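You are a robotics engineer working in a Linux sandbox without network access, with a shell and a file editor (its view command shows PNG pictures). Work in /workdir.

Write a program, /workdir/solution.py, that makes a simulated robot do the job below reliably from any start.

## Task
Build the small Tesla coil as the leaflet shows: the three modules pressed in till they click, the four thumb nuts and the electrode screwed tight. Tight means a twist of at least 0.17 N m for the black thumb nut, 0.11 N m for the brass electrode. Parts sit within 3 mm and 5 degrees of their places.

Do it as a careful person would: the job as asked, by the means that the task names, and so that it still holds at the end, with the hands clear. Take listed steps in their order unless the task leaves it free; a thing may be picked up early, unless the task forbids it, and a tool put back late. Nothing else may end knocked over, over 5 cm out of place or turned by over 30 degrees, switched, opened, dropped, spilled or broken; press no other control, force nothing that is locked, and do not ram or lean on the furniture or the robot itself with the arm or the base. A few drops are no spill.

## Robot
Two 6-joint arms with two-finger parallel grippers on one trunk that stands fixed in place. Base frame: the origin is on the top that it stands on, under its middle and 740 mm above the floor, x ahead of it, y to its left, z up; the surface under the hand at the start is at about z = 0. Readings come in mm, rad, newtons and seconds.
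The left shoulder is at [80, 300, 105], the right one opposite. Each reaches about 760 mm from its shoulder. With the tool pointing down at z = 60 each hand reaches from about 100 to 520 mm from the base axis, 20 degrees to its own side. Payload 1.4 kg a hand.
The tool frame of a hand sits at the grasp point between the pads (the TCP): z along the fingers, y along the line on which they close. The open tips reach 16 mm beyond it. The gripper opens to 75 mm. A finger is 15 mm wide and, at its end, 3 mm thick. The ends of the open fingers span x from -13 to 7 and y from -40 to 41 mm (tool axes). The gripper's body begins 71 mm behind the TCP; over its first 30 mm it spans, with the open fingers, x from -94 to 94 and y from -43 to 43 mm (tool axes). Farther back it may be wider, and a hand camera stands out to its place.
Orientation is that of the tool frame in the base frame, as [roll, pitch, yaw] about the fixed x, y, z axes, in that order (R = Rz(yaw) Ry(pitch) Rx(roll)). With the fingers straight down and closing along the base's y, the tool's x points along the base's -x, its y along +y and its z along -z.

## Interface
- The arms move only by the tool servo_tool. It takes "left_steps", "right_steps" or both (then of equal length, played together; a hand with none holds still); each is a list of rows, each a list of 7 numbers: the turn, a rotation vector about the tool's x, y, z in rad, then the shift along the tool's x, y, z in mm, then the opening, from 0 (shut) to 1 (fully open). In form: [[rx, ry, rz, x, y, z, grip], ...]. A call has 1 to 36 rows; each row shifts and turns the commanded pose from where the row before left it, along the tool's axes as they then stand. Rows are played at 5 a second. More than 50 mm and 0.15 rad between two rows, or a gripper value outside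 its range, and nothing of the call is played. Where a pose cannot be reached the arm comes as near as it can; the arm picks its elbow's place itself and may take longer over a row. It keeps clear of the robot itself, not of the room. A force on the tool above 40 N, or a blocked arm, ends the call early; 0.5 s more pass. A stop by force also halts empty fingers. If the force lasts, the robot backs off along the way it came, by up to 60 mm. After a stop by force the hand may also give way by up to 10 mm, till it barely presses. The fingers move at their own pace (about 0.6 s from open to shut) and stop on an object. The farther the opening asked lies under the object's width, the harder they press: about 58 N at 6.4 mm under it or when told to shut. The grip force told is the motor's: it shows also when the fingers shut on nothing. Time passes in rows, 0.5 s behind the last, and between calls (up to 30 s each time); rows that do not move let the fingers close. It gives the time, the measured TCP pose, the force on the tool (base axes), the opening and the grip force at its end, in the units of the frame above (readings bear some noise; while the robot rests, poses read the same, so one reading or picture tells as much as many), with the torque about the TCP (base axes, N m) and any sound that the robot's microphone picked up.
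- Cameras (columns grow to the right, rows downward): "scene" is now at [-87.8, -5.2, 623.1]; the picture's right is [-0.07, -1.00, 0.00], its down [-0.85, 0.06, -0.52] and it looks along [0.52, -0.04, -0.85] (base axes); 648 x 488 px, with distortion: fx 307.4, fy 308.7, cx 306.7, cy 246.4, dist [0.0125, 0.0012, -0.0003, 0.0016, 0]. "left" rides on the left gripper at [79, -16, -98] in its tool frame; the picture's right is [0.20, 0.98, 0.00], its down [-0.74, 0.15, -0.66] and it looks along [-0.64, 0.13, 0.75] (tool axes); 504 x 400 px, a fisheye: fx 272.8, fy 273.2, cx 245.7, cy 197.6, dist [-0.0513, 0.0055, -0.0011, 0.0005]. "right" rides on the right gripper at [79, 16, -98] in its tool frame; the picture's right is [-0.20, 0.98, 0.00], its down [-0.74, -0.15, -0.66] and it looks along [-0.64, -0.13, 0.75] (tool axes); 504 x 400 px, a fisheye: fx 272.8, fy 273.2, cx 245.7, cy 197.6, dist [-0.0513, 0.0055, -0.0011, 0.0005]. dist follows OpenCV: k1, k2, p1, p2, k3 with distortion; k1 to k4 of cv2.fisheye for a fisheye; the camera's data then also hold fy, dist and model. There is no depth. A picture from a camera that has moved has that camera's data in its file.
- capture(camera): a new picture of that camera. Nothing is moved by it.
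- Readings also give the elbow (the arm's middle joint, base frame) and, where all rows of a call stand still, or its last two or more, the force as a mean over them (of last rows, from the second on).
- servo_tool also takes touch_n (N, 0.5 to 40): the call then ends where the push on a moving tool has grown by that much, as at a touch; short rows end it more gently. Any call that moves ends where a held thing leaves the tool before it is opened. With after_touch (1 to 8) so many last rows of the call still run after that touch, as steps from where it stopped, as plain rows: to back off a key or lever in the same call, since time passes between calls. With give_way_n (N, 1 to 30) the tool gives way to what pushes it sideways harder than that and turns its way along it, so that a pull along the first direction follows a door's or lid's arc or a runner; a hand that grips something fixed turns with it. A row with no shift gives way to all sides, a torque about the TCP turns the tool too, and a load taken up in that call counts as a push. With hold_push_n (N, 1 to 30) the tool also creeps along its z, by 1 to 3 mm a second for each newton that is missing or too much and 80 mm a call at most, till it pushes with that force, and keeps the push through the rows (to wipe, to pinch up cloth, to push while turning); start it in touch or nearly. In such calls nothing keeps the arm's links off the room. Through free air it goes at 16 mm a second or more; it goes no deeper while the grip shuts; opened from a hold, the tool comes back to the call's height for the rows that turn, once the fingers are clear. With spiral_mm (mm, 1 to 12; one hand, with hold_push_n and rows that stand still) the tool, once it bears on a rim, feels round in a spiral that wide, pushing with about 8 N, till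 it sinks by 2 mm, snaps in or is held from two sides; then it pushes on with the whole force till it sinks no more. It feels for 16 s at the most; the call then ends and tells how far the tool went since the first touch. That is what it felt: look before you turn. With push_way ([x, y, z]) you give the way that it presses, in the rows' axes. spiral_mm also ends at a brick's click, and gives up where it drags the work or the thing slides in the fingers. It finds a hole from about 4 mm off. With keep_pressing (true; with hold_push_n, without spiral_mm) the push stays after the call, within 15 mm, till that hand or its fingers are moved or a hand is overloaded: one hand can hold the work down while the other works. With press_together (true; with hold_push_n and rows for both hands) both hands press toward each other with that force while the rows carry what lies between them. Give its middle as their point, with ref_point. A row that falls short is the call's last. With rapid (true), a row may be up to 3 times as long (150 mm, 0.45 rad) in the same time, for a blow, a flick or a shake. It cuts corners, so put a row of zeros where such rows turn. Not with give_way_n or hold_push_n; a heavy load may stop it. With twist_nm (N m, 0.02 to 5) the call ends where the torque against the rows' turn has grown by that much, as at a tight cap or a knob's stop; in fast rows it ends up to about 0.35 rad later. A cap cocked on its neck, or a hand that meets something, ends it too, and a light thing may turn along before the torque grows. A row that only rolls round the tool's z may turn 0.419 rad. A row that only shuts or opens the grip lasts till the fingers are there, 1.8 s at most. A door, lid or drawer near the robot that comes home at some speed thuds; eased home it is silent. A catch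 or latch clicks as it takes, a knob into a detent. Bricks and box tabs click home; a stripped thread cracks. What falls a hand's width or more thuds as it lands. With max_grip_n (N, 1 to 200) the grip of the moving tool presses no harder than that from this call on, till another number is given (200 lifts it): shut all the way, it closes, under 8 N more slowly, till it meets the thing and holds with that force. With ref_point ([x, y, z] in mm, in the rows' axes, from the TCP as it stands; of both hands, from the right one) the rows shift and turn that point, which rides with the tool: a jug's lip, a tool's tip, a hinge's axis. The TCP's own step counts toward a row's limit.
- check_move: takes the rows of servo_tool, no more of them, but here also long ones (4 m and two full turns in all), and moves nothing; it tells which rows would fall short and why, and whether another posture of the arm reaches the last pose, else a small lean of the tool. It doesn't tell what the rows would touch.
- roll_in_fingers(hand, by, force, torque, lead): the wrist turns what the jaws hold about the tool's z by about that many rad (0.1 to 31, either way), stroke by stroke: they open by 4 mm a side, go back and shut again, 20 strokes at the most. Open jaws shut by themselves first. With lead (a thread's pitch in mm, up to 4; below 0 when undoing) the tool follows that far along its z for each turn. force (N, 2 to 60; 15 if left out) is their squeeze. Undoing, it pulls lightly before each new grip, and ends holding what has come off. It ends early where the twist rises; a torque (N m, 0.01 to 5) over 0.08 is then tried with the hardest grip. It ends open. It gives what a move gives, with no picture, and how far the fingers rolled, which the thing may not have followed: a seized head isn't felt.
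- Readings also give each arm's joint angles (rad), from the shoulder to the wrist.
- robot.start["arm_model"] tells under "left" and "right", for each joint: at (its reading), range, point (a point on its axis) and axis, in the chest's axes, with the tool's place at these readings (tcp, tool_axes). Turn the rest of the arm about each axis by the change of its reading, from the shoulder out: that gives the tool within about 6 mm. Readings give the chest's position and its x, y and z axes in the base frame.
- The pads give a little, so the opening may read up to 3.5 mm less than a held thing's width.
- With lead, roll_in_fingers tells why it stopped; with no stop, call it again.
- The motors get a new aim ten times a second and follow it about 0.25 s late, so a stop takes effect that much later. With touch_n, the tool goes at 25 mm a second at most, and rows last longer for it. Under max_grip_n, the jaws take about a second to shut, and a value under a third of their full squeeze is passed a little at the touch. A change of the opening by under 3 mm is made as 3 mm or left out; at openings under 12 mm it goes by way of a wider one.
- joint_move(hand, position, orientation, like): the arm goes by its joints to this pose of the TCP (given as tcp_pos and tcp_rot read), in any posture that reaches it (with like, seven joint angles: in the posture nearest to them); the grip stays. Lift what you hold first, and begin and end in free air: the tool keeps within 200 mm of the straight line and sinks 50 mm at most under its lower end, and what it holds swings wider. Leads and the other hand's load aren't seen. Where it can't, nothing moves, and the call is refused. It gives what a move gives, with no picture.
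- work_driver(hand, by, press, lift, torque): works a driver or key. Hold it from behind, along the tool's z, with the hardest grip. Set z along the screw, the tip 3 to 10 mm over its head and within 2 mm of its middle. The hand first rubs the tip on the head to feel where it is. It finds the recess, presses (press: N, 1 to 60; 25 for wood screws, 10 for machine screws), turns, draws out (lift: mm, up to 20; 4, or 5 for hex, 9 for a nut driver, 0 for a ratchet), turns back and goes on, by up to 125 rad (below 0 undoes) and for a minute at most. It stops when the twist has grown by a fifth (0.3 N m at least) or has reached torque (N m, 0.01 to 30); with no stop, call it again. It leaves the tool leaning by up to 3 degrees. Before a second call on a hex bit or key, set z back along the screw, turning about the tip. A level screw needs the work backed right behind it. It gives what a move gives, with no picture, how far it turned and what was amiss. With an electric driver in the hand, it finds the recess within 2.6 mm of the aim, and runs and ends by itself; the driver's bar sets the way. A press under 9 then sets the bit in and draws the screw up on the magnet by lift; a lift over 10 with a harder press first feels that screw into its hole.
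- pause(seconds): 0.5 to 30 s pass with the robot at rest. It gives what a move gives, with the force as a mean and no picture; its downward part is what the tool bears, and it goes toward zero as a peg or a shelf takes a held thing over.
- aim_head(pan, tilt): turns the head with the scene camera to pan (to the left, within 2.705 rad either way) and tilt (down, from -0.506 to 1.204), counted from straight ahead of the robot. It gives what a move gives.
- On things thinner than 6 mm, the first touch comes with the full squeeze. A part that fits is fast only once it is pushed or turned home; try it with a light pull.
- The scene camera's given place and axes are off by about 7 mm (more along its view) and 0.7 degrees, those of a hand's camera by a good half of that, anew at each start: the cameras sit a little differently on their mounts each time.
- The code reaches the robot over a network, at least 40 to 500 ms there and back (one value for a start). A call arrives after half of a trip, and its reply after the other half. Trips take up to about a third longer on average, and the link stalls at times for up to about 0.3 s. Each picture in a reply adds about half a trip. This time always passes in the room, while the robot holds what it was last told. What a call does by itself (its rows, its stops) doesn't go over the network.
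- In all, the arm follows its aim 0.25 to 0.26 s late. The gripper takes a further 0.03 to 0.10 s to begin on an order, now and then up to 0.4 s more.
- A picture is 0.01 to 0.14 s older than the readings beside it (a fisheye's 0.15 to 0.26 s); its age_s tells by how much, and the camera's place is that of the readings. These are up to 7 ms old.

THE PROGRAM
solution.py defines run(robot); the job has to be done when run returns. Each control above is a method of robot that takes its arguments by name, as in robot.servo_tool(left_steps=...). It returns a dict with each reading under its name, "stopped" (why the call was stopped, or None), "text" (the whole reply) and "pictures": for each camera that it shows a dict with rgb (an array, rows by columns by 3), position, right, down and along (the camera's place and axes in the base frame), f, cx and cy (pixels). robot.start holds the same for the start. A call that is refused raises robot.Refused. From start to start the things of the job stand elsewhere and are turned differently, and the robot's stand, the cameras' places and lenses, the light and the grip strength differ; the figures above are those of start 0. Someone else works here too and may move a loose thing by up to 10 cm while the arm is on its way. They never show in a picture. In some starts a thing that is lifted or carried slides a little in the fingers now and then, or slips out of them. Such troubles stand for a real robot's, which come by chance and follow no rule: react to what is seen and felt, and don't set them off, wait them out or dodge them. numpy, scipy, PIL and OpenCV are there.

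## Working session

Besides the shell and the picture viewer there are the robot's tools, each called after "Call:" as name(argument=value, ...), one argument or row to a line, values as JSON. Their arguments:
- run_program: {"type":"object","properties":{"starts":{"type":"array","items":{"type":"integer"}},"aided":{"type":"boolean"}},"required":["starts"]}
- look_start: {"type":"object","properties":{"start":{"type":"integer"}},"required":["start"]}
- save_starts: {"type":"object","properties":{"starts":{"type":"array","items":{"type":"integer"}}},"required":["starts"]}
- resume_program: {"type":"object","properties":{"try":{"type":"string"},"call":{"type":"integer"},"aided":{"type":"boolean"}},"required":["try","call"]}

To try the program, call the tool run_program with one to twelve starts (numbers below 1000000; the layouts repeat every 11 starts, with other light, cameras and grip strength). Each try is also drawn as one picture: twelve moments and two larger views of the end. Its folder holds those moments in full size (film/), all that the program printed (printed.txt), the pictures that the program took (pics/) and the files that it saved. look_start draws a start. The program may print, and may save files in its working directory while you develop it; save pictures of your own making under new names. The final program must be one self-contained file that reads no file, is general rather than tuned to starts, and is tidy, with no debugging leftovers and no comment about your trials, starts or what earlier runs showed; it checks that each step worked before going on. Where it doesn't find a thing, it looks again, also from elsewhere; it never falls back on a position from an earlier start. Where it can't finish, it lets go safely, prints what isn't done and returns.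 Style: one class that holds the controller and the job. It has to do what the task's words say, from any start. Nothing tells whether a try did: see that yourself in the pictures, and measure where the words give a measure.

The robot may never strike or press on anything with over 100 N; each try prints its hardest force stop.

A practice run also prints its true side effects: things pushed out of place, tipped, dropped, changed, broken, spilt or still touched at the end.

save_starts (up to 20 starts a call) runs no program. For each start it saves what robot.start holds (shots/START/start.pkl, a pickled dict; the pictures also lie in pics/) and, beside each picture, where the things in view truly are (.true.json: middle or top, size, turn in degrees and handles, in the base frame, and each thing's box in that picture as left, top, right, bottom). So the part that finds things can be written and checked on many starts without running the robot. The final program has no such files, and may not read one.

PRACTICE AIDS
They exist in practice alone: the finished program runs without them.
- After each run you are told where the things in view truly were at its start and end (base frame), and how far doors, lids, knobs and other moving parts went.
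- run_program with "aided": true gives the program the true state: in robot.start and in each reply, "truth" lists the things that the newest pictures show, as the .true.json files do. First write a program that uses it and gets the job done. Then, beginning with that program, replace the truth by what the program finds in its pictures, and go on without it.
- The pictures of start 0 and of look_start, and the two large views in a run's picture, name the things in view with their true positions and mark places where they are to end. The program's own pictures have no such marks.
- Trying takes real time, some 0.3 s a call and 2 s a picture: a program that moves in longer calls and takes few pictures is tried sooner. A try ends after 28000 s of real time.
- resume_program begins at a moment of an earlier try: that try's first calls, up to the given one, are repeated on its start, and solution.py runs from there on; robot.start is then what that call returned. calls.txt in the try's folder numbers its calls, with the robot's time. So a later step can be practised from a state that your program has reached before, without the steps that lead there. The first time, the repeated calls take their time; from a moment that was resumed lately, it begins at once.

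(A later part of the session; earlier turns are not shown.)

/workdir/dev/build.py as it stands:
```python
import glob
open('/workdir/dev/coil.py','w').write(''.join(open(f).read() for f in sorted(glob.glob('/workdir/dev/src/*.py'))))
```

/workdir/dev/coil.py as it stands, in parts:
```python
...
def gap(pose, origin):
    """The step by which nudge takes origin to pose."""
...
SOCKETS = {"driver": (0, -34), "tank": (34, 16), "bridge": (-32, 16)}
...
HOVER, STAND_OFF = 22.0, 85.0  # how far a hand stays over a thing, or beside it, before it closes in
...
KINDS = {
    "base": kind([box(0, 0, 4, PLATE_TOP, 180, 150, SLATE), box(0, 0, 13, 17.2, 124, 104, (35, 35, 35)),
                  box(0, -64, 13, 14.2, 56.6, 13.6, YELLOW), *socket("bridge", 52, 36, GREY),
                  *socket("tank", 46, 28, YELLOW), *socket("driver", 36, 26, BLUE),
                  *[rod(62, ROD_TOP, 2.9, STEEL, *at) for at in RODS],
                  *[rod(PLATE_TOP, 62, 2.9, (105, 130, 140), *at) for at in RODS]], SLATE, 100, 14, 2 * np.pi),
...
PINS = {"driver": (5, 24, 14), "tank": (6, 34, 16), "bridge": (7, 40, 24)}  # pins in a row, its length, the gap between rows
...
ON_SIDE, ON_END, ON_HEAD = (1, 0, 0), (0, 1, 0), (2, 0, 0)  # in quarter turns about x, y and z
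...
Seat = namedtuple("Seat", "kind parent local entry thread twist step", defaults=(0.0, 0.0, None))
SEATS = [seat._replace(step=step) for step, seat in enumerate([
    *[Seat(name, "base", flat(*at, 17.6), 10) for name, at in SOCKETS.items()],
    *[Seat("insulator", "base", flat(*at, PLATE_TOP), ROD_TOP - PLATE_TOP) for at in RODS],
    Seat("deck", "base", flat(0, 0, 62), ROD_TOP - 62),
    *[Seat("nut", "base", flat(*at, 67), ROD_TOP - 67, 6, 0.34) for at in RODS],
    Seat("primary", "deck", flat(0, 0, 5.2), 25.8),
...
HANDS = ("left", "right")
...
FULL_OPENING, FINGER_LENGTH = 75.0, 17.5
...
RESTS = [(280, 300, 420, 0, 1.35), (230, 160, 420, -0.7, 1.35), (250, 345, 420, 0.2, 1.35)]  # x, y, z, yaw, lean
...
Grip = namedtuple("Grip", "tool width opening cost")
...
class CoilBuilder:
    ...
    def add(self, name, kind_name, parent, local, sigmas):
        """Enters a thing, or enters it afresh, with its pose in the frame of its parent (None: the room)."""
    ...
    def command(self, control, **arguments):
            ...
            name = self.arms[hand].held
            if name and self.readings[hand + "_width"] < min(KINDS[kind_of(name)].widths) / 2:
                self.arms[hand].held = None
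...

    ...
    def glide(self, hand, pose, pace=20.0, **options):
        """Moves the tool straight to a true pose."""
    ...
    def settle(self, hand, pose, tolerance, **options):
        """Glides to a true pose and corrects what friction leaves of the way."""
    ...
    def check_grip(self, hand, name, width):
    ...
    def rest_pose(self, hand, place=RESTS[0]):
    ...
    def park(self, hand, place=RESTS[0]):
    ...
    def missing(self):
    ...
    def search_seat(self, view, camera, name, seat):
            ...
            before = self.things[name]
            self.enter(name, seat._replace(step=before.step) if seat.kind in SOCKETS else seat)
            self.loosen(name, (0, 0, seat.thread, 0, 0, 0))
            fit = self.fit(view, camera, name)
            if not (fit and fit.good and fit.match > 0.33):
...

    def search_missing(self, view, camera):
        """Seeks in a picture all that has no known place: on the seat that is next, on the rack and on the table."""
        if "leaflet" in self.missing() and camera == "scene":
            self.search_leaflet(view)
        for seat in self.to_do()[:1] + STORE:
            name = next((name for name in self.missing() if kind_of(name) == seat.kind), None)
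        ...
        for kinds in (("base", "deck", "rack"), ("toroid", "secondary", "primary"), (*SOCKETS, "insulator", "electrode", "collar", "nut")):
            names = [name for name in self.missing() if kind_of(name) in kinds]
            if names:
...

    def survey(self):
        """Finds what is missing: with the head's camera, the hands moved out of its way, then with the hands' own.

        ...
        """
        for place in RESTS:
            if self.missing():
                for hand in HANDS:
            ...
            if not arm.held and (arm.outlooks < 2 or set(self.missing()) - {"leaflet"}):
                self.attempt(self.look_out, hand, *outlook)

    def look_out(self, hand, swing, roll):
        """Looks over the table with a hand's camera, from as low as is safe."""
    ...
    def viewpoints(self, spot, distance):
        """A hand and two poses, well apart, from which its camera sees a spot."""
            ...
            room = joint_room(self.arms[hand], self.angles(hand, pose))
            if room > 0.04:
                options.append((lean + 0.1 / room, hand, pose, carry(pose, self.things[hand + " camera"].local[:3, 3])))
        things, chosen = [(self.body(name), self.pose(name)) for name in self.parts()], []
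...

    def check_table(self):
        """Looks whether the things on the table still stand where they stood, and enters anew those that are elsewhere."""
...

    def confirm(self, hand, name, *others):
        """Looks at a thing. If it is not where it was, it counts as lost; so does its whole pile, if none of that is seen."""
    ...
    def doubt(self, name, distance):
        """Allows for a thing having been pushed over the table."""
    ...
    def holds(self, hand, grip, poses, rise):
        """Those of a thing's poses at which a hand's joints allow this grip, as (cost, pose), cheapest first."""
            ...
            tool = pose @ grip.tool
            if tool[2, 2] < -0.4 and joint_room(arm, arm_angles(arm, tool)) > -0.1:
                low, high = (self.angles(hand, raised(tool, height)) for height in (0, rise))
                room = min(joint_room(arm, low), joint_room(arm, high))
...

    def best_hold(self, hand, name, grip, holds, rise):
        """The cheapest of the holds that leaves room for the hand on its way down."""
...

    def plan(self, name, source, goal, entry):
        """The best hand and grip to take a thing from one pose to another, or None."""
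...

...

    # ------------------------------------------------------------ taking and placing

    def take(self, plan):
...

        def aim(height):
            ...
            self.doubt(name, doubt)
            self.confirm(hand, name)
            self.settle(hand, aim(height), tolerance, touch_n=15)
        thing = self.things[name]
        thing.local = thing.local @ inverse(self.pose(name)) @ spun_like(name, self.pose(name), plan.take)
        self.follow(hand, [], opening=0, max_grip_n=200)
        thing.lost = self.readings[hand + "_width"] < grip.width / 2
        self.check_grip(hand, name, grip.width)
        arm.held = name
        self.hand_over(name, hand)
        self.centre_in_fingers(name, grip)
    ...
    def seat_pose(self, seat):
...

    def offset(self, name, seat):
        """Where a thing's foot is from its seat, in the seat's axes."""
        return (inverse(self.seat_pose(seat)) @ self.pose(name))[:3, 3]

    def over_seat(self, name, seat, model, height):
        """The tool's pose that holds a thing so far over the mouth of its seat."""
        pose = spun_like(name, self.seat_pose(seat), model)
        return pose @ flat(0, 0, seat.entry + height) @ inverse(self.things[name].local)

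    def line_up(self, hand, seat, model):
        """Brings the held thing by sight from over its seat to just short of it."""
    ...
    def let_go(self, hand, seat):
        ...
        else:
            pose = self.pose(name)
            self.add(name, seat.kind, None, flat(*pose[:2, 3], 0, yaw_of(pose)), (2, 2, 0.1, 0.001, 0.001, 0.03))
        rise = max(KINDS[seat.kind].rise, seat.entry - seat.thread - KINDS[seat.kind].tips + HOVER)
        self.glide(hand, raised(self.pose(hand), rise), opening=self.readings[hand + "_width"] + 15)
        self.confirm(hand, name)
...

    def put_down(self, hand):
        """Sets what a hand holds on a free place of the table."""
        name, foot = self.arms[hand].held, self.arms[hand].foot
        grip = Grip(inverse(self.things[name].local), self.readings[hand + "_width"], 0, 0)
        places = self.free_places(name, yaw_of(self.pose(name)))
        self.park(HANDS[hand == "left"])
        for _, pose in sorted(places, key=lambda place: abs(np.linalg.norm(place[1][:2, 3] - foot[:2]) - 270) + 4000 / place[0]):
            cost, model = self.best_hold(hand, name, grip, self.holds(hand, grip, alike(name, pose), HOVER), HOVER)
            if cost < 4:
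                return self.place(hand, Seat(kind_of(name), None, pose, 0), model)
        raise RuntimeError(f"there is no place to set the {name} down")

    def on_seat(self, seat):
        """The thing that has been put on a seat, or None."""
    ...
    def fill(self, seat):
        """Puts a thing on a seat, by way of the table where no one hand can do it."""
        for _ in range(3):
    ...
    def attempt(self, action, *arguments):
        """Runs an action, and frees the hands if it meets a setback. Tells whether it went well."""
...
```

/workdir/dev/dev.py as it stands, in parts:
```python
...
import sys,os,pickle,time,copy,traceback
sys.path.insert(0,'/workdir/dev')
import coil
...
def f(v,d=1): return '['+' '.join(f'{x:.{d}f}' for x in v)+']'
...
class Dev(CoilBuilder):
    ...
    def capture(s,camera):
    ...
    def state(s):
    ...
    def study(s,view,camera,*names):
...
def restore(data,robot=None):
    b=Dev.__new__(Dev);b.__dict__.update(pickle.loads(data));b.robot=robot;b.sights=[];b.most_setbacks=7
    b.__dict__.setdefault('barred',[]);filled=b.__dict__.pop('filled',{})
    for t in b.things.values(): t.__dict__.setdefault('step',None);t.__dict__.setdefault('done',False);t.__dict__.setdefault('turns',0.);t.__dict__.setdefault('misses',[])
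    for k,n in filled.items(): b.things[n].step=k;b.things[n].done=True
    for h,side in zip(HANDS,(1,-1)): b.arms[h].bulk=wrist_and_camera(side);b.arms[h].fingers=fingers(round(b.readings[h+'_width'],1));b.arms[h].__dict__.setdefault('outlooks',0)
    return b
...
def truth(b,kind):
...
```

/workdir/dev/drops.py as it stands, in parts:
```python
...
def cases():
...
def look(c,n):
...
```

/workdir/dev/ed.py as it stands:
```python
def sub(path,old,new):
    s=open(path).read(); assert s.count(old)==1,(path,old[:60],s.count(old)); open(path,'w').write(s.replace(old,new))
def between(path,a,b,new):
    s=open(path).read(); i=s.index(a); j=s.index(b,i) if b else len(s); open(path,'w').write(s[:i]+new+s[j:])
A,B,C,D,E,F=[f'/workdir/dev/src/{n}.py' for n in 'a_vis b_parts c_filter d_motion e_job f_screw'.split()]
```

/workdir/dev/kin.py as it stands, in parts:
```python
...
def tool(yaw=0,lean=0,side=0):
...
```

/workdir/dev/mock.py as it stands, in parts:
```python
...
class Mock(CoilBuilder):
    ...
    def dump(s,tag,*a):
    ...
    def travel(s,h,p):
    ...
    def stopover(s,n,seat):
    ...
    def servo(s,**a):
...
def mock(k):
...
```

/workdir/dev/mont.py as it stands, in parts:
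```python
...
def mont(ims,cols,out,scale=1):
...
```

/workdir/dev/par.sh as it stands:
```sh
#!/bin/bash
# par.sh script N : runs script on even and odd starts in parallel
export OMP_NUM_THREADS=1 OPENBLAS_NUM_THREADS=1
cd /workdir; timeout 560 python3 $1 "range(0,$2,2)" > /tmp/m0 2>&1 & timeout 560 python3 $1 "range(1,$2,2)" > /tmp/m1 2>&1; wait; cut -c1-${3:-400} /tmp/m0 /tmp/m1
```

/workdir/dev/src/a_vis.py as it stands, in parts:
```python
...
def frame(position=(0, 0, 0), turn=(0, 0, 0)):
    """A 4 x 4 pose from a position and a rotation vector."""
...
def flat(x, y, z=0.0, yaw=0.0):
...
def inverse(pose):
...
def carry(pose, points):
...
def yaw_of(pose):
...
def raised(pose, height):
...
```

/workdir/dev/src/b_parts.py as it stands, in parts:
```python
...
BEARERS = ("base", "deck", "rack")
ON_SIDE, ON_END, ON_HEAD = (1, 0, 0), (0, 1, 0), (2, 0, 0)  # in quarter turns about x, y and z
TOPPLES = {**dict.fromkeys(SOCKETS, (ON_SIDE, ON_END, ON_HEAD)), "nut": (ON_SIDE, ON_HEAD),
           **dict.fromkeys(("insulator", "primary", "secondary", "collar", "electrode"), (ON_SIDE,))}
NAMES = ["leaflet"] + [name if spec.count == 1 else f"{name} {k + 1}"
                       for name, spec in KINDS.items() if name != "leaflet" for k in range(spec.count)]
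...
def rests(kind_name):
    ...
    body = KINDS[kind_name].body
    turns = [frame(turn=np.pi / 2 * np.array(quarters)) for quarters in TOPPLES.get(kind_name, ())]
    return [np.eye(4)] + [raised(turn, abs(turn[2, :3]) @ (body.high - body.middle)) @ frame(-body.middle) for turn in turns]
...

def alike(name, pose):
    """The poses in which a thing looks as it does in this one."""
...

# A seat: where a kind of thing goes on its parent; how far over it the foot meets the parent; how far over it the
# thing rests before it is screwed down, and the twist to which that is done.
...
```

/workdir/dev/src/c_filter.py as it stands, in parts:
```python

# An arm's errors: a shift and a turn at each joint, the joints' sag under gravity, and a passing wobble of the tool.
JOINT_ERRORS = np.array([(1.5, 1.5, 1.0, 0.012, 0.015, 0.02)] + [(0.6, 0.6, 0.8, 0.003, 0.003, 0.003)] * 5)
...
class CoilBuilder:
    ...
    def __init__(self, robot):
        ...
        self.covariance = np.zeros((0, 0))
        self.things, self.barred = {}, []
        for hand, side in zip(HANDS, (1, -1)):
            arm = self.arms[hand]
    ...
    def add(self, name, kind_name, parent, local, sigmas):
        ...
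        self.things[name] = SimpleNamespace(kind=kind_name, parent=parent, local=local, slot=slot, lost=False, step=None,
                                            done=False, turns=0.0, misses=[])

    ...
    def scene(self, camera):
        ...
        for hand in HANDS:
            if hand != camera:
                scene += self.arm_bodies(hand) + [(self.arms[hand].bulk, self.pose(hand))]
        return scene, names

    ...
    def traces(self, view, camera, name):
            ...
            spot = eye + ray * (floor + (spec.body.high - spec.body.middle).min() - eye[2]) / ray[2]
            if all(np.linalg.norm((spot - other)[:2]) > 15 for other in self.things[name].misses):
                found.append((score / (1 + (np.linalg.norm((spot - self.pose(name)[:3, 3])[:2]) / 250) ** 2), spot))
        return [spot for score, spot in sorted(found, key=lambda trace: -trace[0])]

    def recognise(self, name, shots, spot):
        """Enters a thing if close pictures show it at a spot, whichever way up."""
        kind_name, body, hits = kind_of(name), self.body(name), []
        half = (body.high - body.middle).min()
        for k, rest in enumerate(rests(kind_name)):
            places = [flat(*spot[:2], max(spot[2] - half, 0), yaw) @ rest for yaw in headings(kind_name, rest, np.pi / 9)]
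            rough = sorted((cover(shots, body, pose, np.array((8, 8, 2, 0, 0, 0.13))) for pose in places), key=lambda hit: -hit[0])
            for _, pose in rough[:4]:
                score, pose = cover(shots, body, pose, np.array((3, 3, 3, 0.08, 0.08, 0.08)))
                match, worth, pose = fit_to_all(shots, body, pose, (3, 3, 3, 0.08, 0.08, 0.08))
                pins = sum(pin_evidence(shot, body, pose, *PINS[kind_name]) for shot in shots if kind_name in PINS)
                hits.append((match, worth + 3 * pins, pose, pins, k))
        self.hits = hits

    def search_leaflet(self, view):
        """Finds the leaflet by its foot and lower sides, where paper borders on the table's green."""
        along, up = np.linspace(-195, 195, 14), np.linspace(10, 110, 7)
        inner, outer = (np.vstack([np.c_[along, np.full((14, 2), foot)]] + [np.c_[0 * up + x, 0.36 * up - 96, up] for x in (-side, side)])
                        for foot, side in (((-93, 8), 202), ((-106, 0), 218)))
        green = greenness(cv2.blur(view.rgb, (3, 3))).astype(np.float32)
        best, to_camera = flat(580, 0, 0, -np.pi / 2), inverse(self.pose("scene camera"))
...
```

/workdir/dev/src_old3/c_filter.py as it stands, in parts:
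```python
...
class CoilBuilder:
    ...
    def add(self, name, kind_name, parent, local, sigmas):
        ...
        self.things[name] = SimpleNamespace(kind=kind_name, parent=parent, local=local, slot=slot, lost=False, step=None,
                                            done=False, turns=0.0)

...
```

View /workdir/v/a.png

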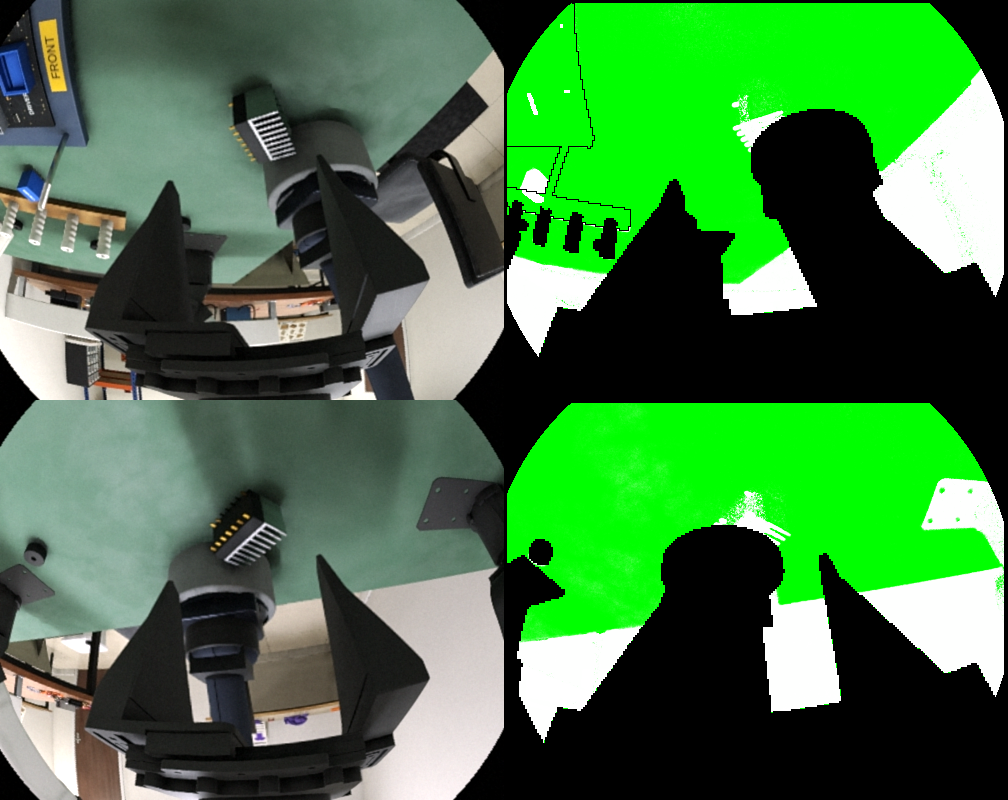

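```bash
cd /workdir; cat > /tmp/e4.py <<'EOF'
import sys; sys.path.insert(0,'/workdir/dev')
from ed import *
between(B,'ON_SIDE, ON_END, ON_HEAD = ','NAMES = ["leaflet"]','''REVERSIBLE = ("insulator", "primary", "collar")
# The ways in which things come to lie when they fall, in quarter turns about x and y.
TOPPLES = {**dict.fromkeys(SOCKETS, ((1, 0), (0, 1), (2, 0))), "nut": ((0, 1), (2, 0)),
           **dict.fromkeys((*REVERSIBLE, "secondary", "electrode"), ((0, 1),))}
''')
sub(B,'np.array(quarters)) for','np.r_[quarters, 0]) for')
between(B,'def alike(name, pose):','# A seat:','''def flipped(name, pose):
    return pose @ frame((0, 0, KINDS[kind_of(name)].body.high[2]), (np.pi, 0, 0))


def alike(name, pose):
    """The poses in which a thing looks as it does in this one; a round one that lies has its y axis level in them."""
    turn = KINDS[kind_of(name)].turn
    if turn or abs(pose[2, 2]) > 0.85:
        return [pose @ flat(0, 0, 0, spin) for spin in np.arange(0, 6.28, turn or np.pi / 12)]
    ends = [pose, flipped(name, pose)] if kind_of(name) in REVERSIBLE else [pose]
    return [end @ flat(0, 0, 0, np.arctan2(end[2, 1], end[2, 0]) + spin) for end in ends for spin in (0, np.pi)]


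def spun_like(name, pose, model):
    """Of all poses in which a thing looks as it does in this one, that nearest to the model."""
    if kind_of(name) in REVERSIBLE and pose[:3, 2] @ model[:3, 2] < 0:
        pose = flipped(name, pose)
    turn, spin = KINDS[kind_of(name)].turn, yaw_of(inverse(pose) @ model)
    return pose @ flat(0, 0, 0, turn * round(spin / turn) if turn else spin)


def levelled(name, pose, model):
    """A thing's pose, brought to the height and the tilt of a model."""
    model = spun_like(name, model, pose)
    return nudge(model, gap(pose, model) * (1, 1, 0, 0, 0, 1))


''')
sub(B,'''# An arm's errors''','''@cache
def slanting_grips(kind_name):
    """Grips from all sides for a toppled thing, with the fingertips past its middle and short of what it lies on."""
    spec, found = KINDS[kind_name], []
    low, high = spec.body.low, spec.body.high
    ways = [(np.eye(4), spec.widths[1], 0), (frame(turn=(np.pi / 2, 0, 0)), high[2] - low[2] / 2, 2)]
    ways += [(flat(0, 0, 0, np.pi / 2), spec.widths[0], 0)] * bool(spec.turn)
    for (way, width, cost), quarter, lean in product(ways, range(4), (0, 18, 36, 45, 54, 72)):
        turn = way @ tool_turn(0, np.radians(90 * quarter + lean))
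        wide, along = turn[:3, 0], turn[:3, 2]
        height = high[2] if cost else low[2] + spec.top - np.clip(1.5 * along[2], -1, 1) * (spec.tips - low[2])
        middle = np.array((0, 0, height / 2))
        room = np.where(along > 0, high - middle, middle - low * (1, 1, 0)) - 6 * np.abs(wide) - 3
        depth = min(12, *(room / np.maximum(np.abs(along), 1e-9))[np.abs(along) > 0.5])
        if width < 60 and depth > 1:
            found.append(Grip(frame(middle) @ turn @ flat(0, 0, depth - FINGER_LENGTH), width, min(width + 22, FULL_OPENING), cost))
    return found


# An arm's errors''')
between(C,'            if all(np.linalg.norm((spot - other)','    def search_leaflet','''            found.append((score / (1 + (np.linalg.norm((spot - self.pose(name)[:3, 3])[:2]) / 250) ** 2), spot))
        return [spot for score, spot in sorted(found, key=lambda trace: -trace[0])]

    def recognise(self, name, shots, spot):
        """Enters a thing if close pictures show it at a spot, whichever way up, level or leaning on something."""
        kind_name, body, hits = kind_of(name), self.body(name), []
        floor, play = max(spot[2] - (body.high - body.middle).min(), 0), 1 + KINDS[kind_name].radius / 10
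        rough, fine = np.array((2 + 2.5 * play, 2 + 2.5 * play, 2, 0, 0, 0.13)), np.array((play, play, 3, 0.08, 0.08, 0.08))
        for rest in rests(kind_name):
            for yaw in headings(kind_name, rest, np.pi / 9):
                model = flat(*spot[:2], 0, yaw) @ rest
                pose = cover(shots, body, cover(shots, body, raised(model, floor), rough)[1], fine)[1]
                match, worth, pose = fit_to_all(shots, body, pose, fine)
                worth += 3 * sum(pin_evidence(shot, body, pose, *PINS[kind_name]) for shot in shots if kind_name in PINS)
                hits.append((worth, match, pose, levelled(name, pose, model)))
        _, match, pose, level = max(hits, key=lambda hit: hit[0])
        on_table = abs(carry(pose, body.middle)[2] - carry(level, body.middle)[2]) < 4 and pose[2, :3] @ level[2, :3] > 0.992
        if match > 0.4:
            self.add(name, kind_name, None, level if on_table else pose, np.zeros(6))
            self.loosen(name, (0, 0, 0.3, 0.005, 0.005, 0) if on_table else (0, 0, 1.5, 0.04, 0.04, 0))
            self.doubt(name, 3)

''')
sub(C,', turns=0.0, misses=[])',', turns=0.0)')
sub(C,'''        self.things, self.barred = {}, []
''','''        self.things, self.surveyed = {}, False
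        self.barred, self.inspected = [], []  # postures that the robot refused; spots at which a lost thing was not
''')
sub(C,'''            if hand != camera:
                scene += self.arm_bodies(hand) + [(self.arms[hand].bulk, self.pose(hand))]
''','''            arm = self.arm_bodies(hand) + [(self.arms[hand].bulk, self.pose(hand))]
            scene += arm[:1] if hand == camera else arm
''')
sub(D,'''< min(KINDS[kind_of(name)].widths) / 2:''','''< self.arms[hand].held_width / 2:''')
between(E,'''            names = [name for name in self.missing() if kind_of(name) in kinds]''','    def survey','''            names = [name for name in self.missing() if kind_of(name) in kinds and not (self.surveyed and kind_of(name) in TOPPLES)]
            if names:
                self.search(view, camera, names)
        fallen = [name for name in self.missing() if self.surveyed and KINDS[kind_of(name)].widths]
        for name, spot in [(name, spot) for name in fallen for spot in self.traces(view, camera, name)[:3]]:
            if name in self.missing() and all(other != name or np.linalg.norm(spot - at) > 20 for other, at in self.inspected):
                self.inspected.append((name, spot))
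                self.attempt(self.inspect, name, spot)

''')
sub(E,'''        """Seeks in a picture all that has no known place: on the seat that is next, on the rack and on the table."""''',
'''        """Seeks in a picture all that has no known place: on the seat that is next, on the rack and on the table.

        What was lost during the job may have toppled, so a hand goes to look closely at any trace of it.
        """''')
sub(E,'''        for place in RESTS:
            if self.missing():''','''        self.inspected = []
        for place in RESTS:
            if self.missing():''')
sub(E,'''                self.attempt(self.look_out, hand, *outlook)
''','''                self.attempt(self.look_out, hand, *outlook)
        self.surveyed = True
''')
sub(E,'''    def check_table(self):''','''    def inspect(self, name, spot):
        """Looks closely from two sides whether a lost thing is at a spot."""
        shots = []
        for hand, pose in self.viewpoints(spot, 50 + self.body(name).reach):
            self.park(HANDS[hand == "left"])
            self.travel(hand, pose)
            view = self.capture(hand)
            self.study(view, hand)
            shots.append(self.shot(view, hand, KINDS[kind_of(name)].colour))
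        if shots:
            self.recognise(name, shots, spot)

    def check_table(self):''')
sub(E,'''            if room > 0.04:
                options.append((lean + 0.1''','''            if room > 0.04 and not self.arms[hand].held:
                options.append((lean + 0.1''')
sub(E,'''            if tool[2, 2] < -0.4 and joint_room(arm, arm_angles(arm, tool)) > -0.1:
''','''            if tool[2, 2] < -0.4 and joint_room(arm, arm_angles(arm, tool)) > -0.1 and all(
                    carry(tool, body.corners)[..., 2].min() > least for body, least in ((fingers(grip.opening), 2), (arm.bulk, 5))):
''')
between(E,'    def plan(self','    # ------------------------------------------------------------ taking','''    def plan(self, name, source, goals, entry=0):
        """The best hand and grip to take a thing from a pose to one of some others, or None."""
        rise = KINDS[kind_of(name)].rise + (0 if upright(source) else 12)
        rises, options, best = (rise, max(rise, entry + HOVER)), [], None
        for hand, grip in product(HANDS, (grips if upright(source) else slanting_grips)(kind_of(name))):
            takes = self.holds(hand, grip, alike(name, source), rises[0])
            puts = self.holds(hand, grip, goals, rises[1]) if takes else []
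            if puts:
                options.append((grip.cost + takes[0][0] + puts[0][0], hand, grip, takes, puts))
        for least, hand, grip, takes, puts in sorted(options, key=lambda option: option[0]):
            if best and least >= best.cost:
                break
            take = self.best_hold(hand, name, grip, takes, rises[0])
            put = self.best_hold(hand, name, grip, puts, rises[1]) if take[0] < np.inf else take
            if grip.cost + take[0] + put[0] < (best.cost if best else np.inf):
                best = SimpleNamespace(cost=grip.cost + take[0] + put[0], name=name, hand=hand, grip=grip, take=take[1],
                                       put=put[1], rise=rises[0])
        return best

    def plan_seating(self, name, source, seat):
        return self.plan(name, source, alike(name, self.seat_pose(seat)), seat.entry) if upright(source) else None

    def room_for(self, name, pose):
        """How far a thing would be from all else on the table."""
        others = [(self.body(other), self.pose(other)) for other in self.parts() if other != name]
        others += [self.arm_bodies(hand)[0] for hand in HANDS]
        return min(distance_between(self.body(name), pose, *other, 60) for other in others)

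    def free_places(self, name, goal):
        """Free places for a thing on the table, those first that the hands reach well on its way to a goal."""
        source, places = self.pose(name), []
        for x, y in product(range(140, 440, 30), range(-360, 361, 30)):
            pose = flat(x, y, 0, yaw_of(goal))
            room = self.room_for(name, pose)
            reaches = [[np.linalg.norm(at[:2, 3] - self.arms[hand].foot[:2]) for at in (source, goal, pose)] for hand in HANDS]
            strain = sum(max(abs(min(reaches, key=lambda reach: reach[end])[2] - 270), 80) for end in (0, 1))
            if room > 20:
                places.append((strain + 2000 / room + np.linalg.norm(pose[:3, 3] - source[:3, 3]) / 10, pose))
        return [pose for _, pose in sorted(places, key=lambda place: place[0])]

    def ways_to_rest(self, name, place, rest):
        """The poses in which a thing has room to rest so at a place."""
        poses = [place @ flat(0, 0, 0, yaw) @ rest for yaw in np.arange(0, 6.28, np.pi / 6)]
        return [pose @ flat(0, 0, 0, spin) for pose in poses if upright(rest) or self.room_for(name, pose) > 20
                for spin in ((0,) if upright(rest) else (0, np.pi))]

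    def plan_stopover(self, name, seat):
        """The plan to set a thing on a place of the table from which it can be taken to its seat, or None."""
        best = (np.inf, None)
        for tried, pose in enumerate(self.free_places(name, self.seat_pose(seat))[:30]):
            first = self.plan(name, self.pose(name), alike(name, pose))
            second = first and self.plan_seating(name, pose, seat)
            if second and first.cost + second.cost < best[0]:
                best = (first.cost + second.cost, first)
            if best[0] < 3 + tried / 2:
                break
        return best[1]

    def plan_righting(self, name, seat):
        """The plan to stand a toppled thing up on the table, or else to lay it so that this can be done next; or None."""
        steep = [grip for grip in slanting_grips(kind_of(name)) if -0.75 < grip.tool[2, 2] < -0.65]

        def handy(pose):
            return any(cost < 1 and self.best_hold(hand, name, grip, [(cost, at)], HOVER)[0] < 2 for hand, grip in product(HANDS, steep)
                       for cost, at in self.holds(hand, grip, alike(name, pose), 2 * HOVER))

        places = self.free_places(name, self.seat_pose(seat))
        for rest, first in product(rests(kind_of(name))[:3], (0, 24)):
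            goals = [pose for place in places[first:first + 24:3] for pose in self.ways_to_rest(name, place, rest)]
            plan = self.plan(name, self.pose(name), goals if upright(rest) else list(filter(handy, goals)))
            if plan:
                return plan
        return None

''')
sub(E,'''            self.confirm(hand, name)
            self.settle(hand, aim(height), tolerance, touch_n=15)
''','''            self.confirm(hand, name)
            if np.linalg.norm(gap(aim(0), self.pose(hand))[:2]) > (25 if height else 12):
                raise RuntimeError(f"the {name} has been moved")
            self.settle(hand, aim(height), tolerance, touch_n=15)
''')
between(E,'''        thing.lost = self.readings[hand + "_width"] < grip.width / 2''','''        self.hand_over(name, hand)''','''        thing.lost = True  # unless the fingers have it
        self.check_grip(hand, name, grip.width)
        thing.lost, arm.held, arm.held_width = False, name, grip.width
''')
between(E,'    def offset(self','    def line_up','''    def offset(self, name, seat):
        """Where a thing's foot is from its seat, in the axes of the seat's parent."""
        return (inverse(self.pose(seat.parent)) @ self.pose(name) - seat.local)[:3, 3]

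    def over_seat(self, name, seat, model, height):
        """The tool's pose that holds a thing so far over the mouth of its seat."""
        up = (seat.entry + height) * self.pose(seat.parent)[:3, 2]
        return frame(up) @ spun_like(name, self.seat_pose(seat), model) @ inverse(self.things[name].local)

''')
sub(E,'seat.kind in SOCKETS\n\n        def height','seat.parent and seat.kind in SOCKETS\n\n        def height')
between(E,'''            pose = self.pose(name)
            self.add(name, seat.kind, None, flat(*pose''','''        self.glide(hand, raised(self.pose(hand), rise), opening''','''            self.add(name, seat.kind, None, levelled(name, self.pose(name), seat.local), (0, 0, 0.1, 0.001, 0.001, 0))
            self.doubt(name, 2)
        rise = max(KINDS[seat.kind].rise, seat.entry - seat.thread - KINDS[seat.kind].tips + HOVER) + 12 * (not seat.parent)
''')
between(E,'    def put_down','    def on_seat','''    def put_down(self, hand):
        """Sets what a hand holds on a free place of the table, upright if it can."""
        name = self.arms[hand].held
        grip = Grip(inverse(self.things[name].local), self.arms[hand].held_width, self.arms[hand].held_width, 0)
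        self.park(HANDS[hand == "left"])
        for rest, place in product(rests(kind_of(name)), self.free_places(name, self.rest_pose(hand))[:60]):
            cost, pose = self.best_hold(hand, name, grip, self.holds(hand, grip, self.ways_to_rest(name, place, rest), HOVER), HOVER)
            if cost < 4:
                return self.place(hand, Seat(kind_of(name), None, pose, 0), pose)
        raise RuntimeError(f"there is no place to set the {name} down")

''')
between(E,'''        """Puts a thing on a seat, by way''',None,'''        """Puts a thing on a seat, by way of the table where it has toppled or no one hand can do it."""
        for _ in range(5):
            self.check_table()
            loose = [name for name in self.parts(seat.kind) if self.things[name].step is None]
            if not loose or seat.parent not in self.parts():
                raise RuntimeError(f"the {seat.parent if loose else seat.kind} is not to be seen")
            loose.sort(key=lambda name: (upright(self.pose(name)), np.linalg.norm(self.offset(name, seat))))
            plan, goal = None if upright(self.pose(loose[0])) else self.plan_righting(loose[0], seat), None
            if not plan:
                plan = next(filter(None, (self.plan_seating(name, self.pose(name), seat) for name in loose)), None)
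                goal = plan and seat
            plan = plan or next(filter(None, (self.plan_stopover(name, seat) for name in loose if upright(self.pose(name)))), None)
            if not plan:
                break
            self.take(plan)
            self.place(plan.hand, goal or Seat(seat.kind, None, plan.put, 0), plan.put)
            if goal:
                return
        raise RuntimeError(f"no hand can take a {seat.kind} to its place")
''')
EOF
python3 /tmp/e4.py; python3 dev/build.py
sed -i "s/;t.__dict__.setdefault('misses',\[\])//; s/b.__dict__.setdefault('barred',\[\]);/b.__dict__.setdefault('barred',[]);b.__dict__.setdefault('inspected',[]);b.__dict__.setdefault('surveyed',True);/; s/b.arms\[h\].__dict__.setdefault('outlooks',0)/b.arms[h].__dict__.setdefault('outlooks',0);b.arms[h].__dict__.setdefault('held_width',18)/" dev/dev.py
python3 - <<'EOF'
import sys; sys.path.insert(0,'/workdir/dev')
from ed import *
M='/workdir/dev/mock.py'
between(M,'    def stopover(','    def servo(','''    def plan_stopover(s,n,seat):
        t=time.time();r=super().plan_stopover(n,seat)
        if not r: s.dump('plan',n,seat)
        if time.time()-t>4: s.out.append(f'(stop {time.time()-t:.0f}s)')
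        return r
    def plan_righting(s,n,seat):
        t=time.time();p=super().plan_righting(n,seat)
        if not p: s.dump('right',n,seat)
        else:
            L=lambda T:f'{np.degrees(np.arccos(-T[2,2]))*-np.sign(T[2,0]):.0f}'
            s.out.append(f'[{time.time()-t:.0f}s c{p.cost:.1f} w{p.grip.width:.0f} {L(p.take@p.grip.tool)}>{L(p.put@p.grip.tool)} z{p.put[2,2]:.0f}]')
        return p
''')
EOF
cat > dev/tright.py <<'EOF'
"""Righting plans for the drop cases of run 029, played on the mock robot."""
from drops import *
from mock import *
for i,c in enumerate(cases()):
    if i not in eval(sys.argv[1]) or not c.close or abs(c.truth[0][2]['tilt'])<20: continue
    P=f'/tmp/case{i}.pkl'
    if not os.path.exists(P):
        b,v,cam=look(c,c.n);T=np.array(c.truth[0][0]);S=min(b.traces(v,cam,c.name),key=lambda s:np.linalg.norm(s-T));shots=[]
        for n in c.close:
            b,v,cam=look(c,n);shots.append(b.shot(v,cam,KINDS[kind_of(c.name)].colour))
        b.recognise(c.name,shots,S);open(P,'wb').write(b.state())
    b=restore(open(P,'rb').read());b.__class__=Mock;b.n=b.t=b.pics=0;b.out=[];b.k=i;b.left=0;b.robot=SimpleNamespace(servo_tool=b.servo,Refused=Refused)
    p=b.pose(c.name);print(i,c.name,b.things[c.name].lost,f(carry(p,b.body(c.name).middle)),'up',f(p[2,:3],2),c.truth[0][0],c.truth[0][2]['tilt'],end=' ')
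    seat=next(s for s in SEATS if s.kind==kind_of(c.name))
    if c.name=='secondary': seat=SEATS[3]._replace(kind='secondary',entry=90)
    with suppress(Cap): b.attempt(b.fill,seat)
    print(' '.join(b.out),flush=True)
EOF
rm -f /tmp/case*; bash dev/par.sh dev/tright.py 30 330
```

```text
Traceback (most recent call last):
  File "/workdir/dev/tright.py", line 8, in <module>
    b,v,cam=look(c,c.n);T=np.array(c.truth[0][0]);S=min(b.traces(v,cam,c.name),key=lambda s:np.linalg.norm(s-T));shots=[]
                                                        ~~~~~~~~^^^^^^^^^^^^^^
  File "/workdir/dev/coil.py", line 1141, in traces
    if all(np.linalg.norm((spot - other)[:2]) > 15 for other in self.things[name].misses):
                                                                ^^^^^^^^^^^^^^^^^^^^^^^^
AttributeError: 'types.SimpleNamespace' object has no attribute 'misses'
Traceback (most recent call last):
  File "/workdir/dev/tright.py", line 8, in <module>
    b,v,cam=look(c,c.n);T=np.array(c.truth[0][0]);S=min(b.traces(v,cam,c.name),key=lambda s:np.linalg.norm(s-T));shots=[]
                                                        ~~~~~~~~^^^^^^^^^^^^^^
  File "/workdir/dev/coil.py", line 1141, in traces
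    if all(np.linalg.norm((spot - other)[:2]) > 15 for other in self.things[name].misses):
                                                                ^^^^^^^^^^^^^^^^^^^^^^^^
AttributeError: 'types.SimpleNamespace' object has no attribute 'misses'Traceback (most recent call last):
  File "/tmp/e4.py", line 37, in <module>
    sub(B,'''# An arm's errors''','''@cache
    ~~~^^^^^^^^^^^^^^^^^^^^^^^^^^^^^^^^^^^^
    def slanting_grips(kind_name):
    ^^^^^^^^^^^^^^^^^^^^^^^^^^^^^^
    ...<16 lines>...
    
    
    # An arm's errors''')
    ^^^^^^^^^^^^^^^^^^^^^
  File "/workdir/dev/ed.py", line 2, in sub
    s=open(path).read(); assert s.count(old)==1,(path,old[:60],s.count(old)); open(path,'w').write(s.replace(old,new))
                                ^^^^^^^^^^^^^^^
AssertionError: ('/workdir/dev/src/b_parts.py', "# An arm's errors", 0)
```

```bash
cd /workdir; grep -n "An arm's errors" dev/src/*.py; python3 - <<'EOF'
s=open('/tmp/e4.py').read()
i=s.index("sub(B,'''# An arm's errors'''")
s="import sys; sys.path.insert(0,'/workdir/dev')\nfrom ed import *\n"+s[i:]
s=s.replace("sub(B,'''# An arm's errors''','''@cache","open(B,'a').write('''\n\n@cache",1).replace("""    return found


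# An arm's errors''')""","""    return found
''')""",1)
open('/tmp/e5.py','w').write(s)
EOF
python3 /tmp/e5.py && python3 dev/build.py && bash dev/par.sh dev/tright.py 30 330
```

```text
dev/src/c_filter.py:3:# An arm's errors: a shift and a turn at each joint, the joints' sag under gravity, and a passing wobble of the tool.
0 tank False [380.2 -93.3 20.0] up [-1.00 0.00 0.00] [385.0, -85.0, 20.0] 90 [6s c2.6 w22 36>36 z0] tanR* [1s c2.6 w22 45>-45 z1] tanR* (travel 10s) tanR
2 insulator 2 False [332.5 52.1 9.0] up [-1.00 -0.00 0.00] [338.0, 59.0, 8.0] 90 [1s c2.1 w18 45>-45 z1] insL* (travel 5s) insR
6 driver False [384.5 -26.4 10.0] up [0.00 1.00 0.00] [381.0, -18.0, 10.0] 90 [1s c1.7 w30 36>-54 z1] driL* driL
8 bridge False [335.9 -35.6 15.0] up [0.00 1.00 0.00] [333.0, -28.0, 15.0] 90 [3s c0.7 w46 18>18 z0] briL* [1s c1.2 w46 36>-54 z1] briL* briL
10 insulator 2 False [336.5 -190.4 23.9] up [-0.99 -0.03 0.15] [338.0, -180.0, 24.0] 83 [1s c1.8 w18 36>-45 z1] insR* insR
14 driver False [231.9 -72.9 24.7] up [-0.01 -0.00 -1.00] [230.0, -74.0, 27.0] 180 [4s c1.9 w30 45>-45 z0] driL* [1s c3.7 w30 -45>45 z1] driL* driR
16 bridge False [63.7 -13.8 15.4] up [-0.22 0.94 -0.26] [76.0, -9.0, 15.0] 90 <16_1_right> 
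   Setback: no hand can take a bridge to its place.
18 insulator 2 False [365.8 -82.1 9.0] up [-1.00 0.02 0.00] [364.0, -87.0, 8.0] 90 [4s c0.6 w18 18>18 z0] insR* [1s c1.7 w18 36>-54 z1] insL* insR
22 bridge False [221.9 146.1 21.6] up [-0.29 0.95 0.07] [223.0, 140.0, 22.0] 84 [3s c3.2 w32 17>0 z0] briL* [1s c2.6 w46 36>-54 z1] briL* briL
1 bridge False [61.1 -38.7 15.0] up [0.00 1.00 0.00] [71.0, -37.0, 15.0] 90 <1_1_right> 
   Setback: no hand can take a bridge to its place.
7 tank False [320.8 13.1 20.0] up [0.25 -0.04 -0.97] [316.0, 21.0, 23.0] 163 [8s c1.5 w22 31>-45 z0] tanL* [1s c1.8 w22 36>-54 z1] tanL* tanL* tanR
15 tank False [272.3 4.8 11.0] up [0.00 1.00 0.00] [273.0, 4.0, 11.0] 90 [5s c0.7 w40 18>18 z0] tanR* [1s c1.9 w40 45>-45 z1] tanR* tanR
21 secondary False [425.0 -242.1 18.7] up [-1.00 0.03 0.00] [420.0, -249.0, 19.0] 90 [1s c1.0 w38 0>0 z0] secR* [0s c1.4 w38 36>-54 z1] secL* secR
```

```bash
cd /workdir; cat > /tmp/t2.py <<'EOF'
import sys; sys.path.insert(0,'/workdir/dev')
from drops import *
ims=[];M=eval(sys.argv[1])
for i in (1,16):
  c=cases()[i]
  for n in c.close:
    b,v,cam=look(c,n);eye=b.pose(cam+' camera');im=cv2.resize((255*np.clip(v.rgb/255,0,1)**.6).astype(np.uint8)[...,::-1],None,fx=2,fy=2,interpolation=cv2.INTER_CUBIC)
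    P=outline(M,eye[:3,3],4)[0];s=P-eye[:3,3];P=P[cast([(M,np.eye(4))],eye[:3,3],unit(s))[0]>np.linalg.norm(s,axis=1)-1]
    for p in project(v,carry(inverse(eye),P)): cv2.circle(im,tuple(np.int32((p*2+.5)*16)),12,(255,0,255),-1,cv2.LINE_AA,4)
    ims.append(im[100:700,100:900].copy())
mont(ims,2,'v/a.png')
EOF
python3 /tmp/t2.py MAST
```

```text
(no output)
```

View /workdir/v/a.png

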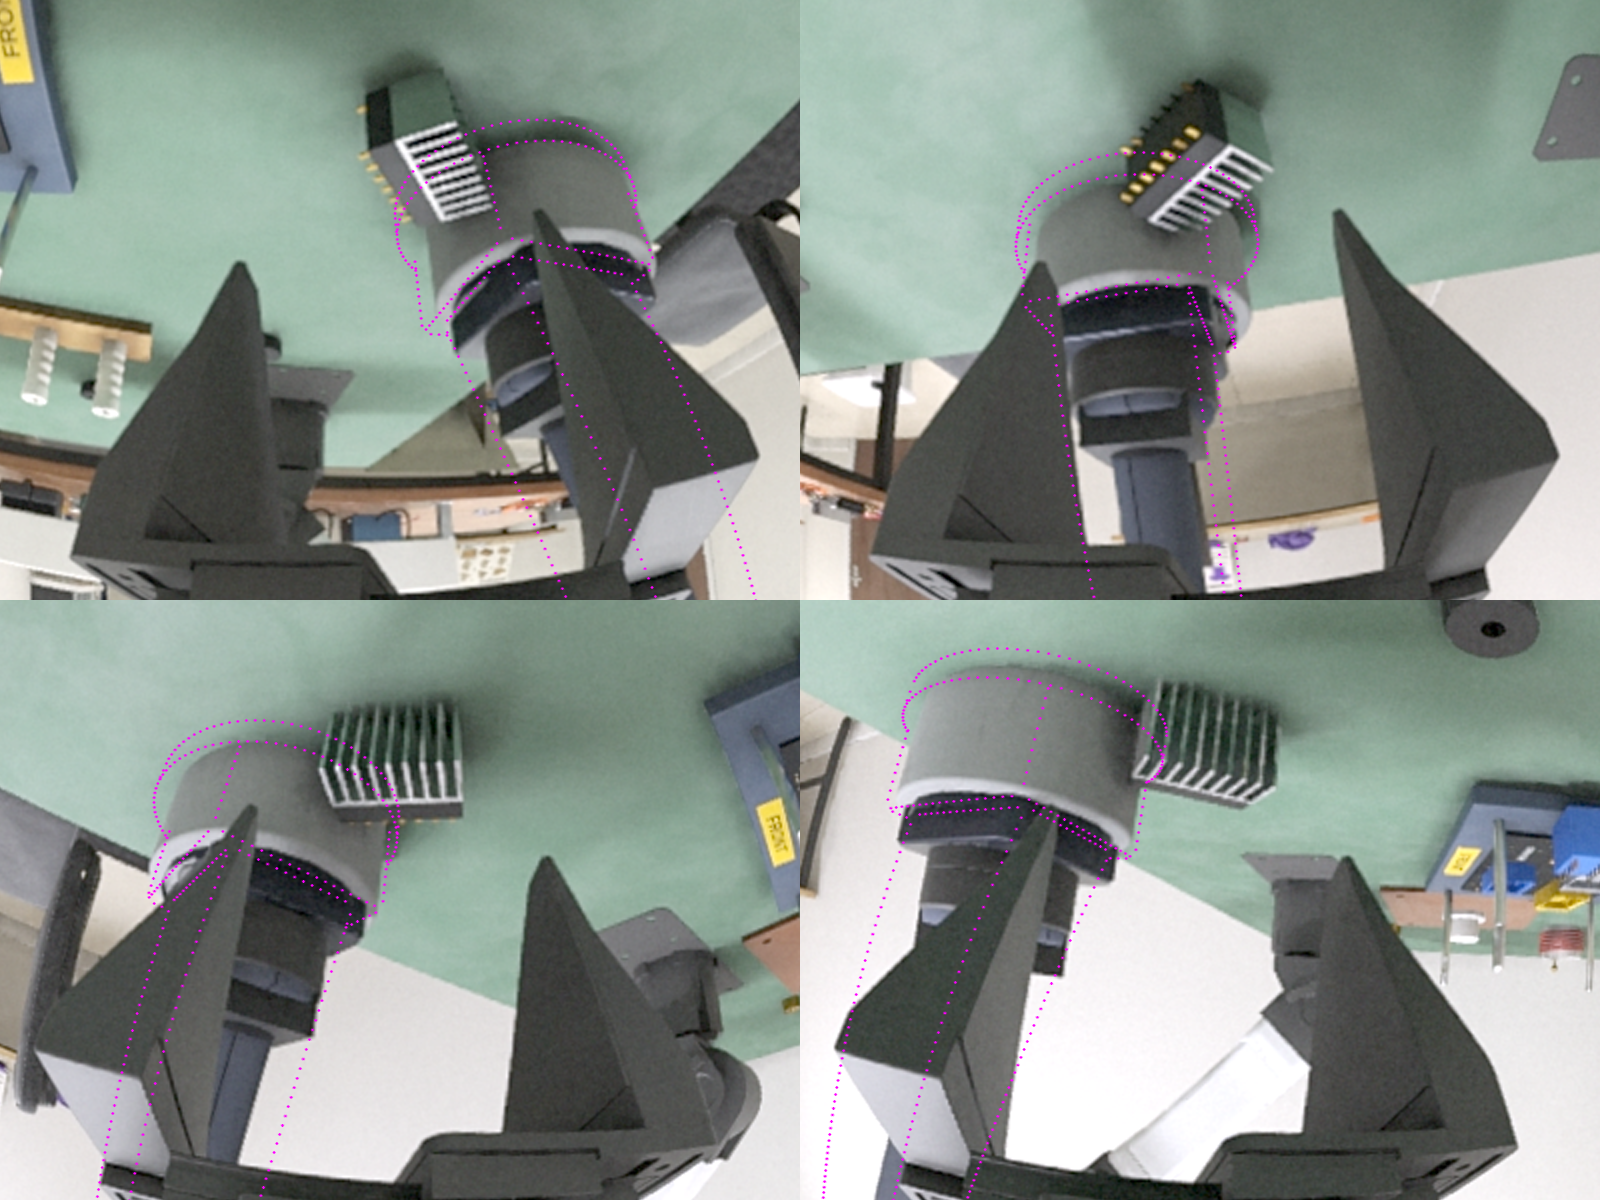

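```bash
cd /workdir; python3 /tmp/t2.py "shape(rod(0, 45, 45, UNSEEN), box(0, 0, 45, 65, 68, 70, UNSEEN), rod(65,100,30,UNSEEN), wedge(100, (-34, 26, -26, 26), 420, (-140, -92, -22, 22), UNSEEN))"
```

```text
(no output)
```

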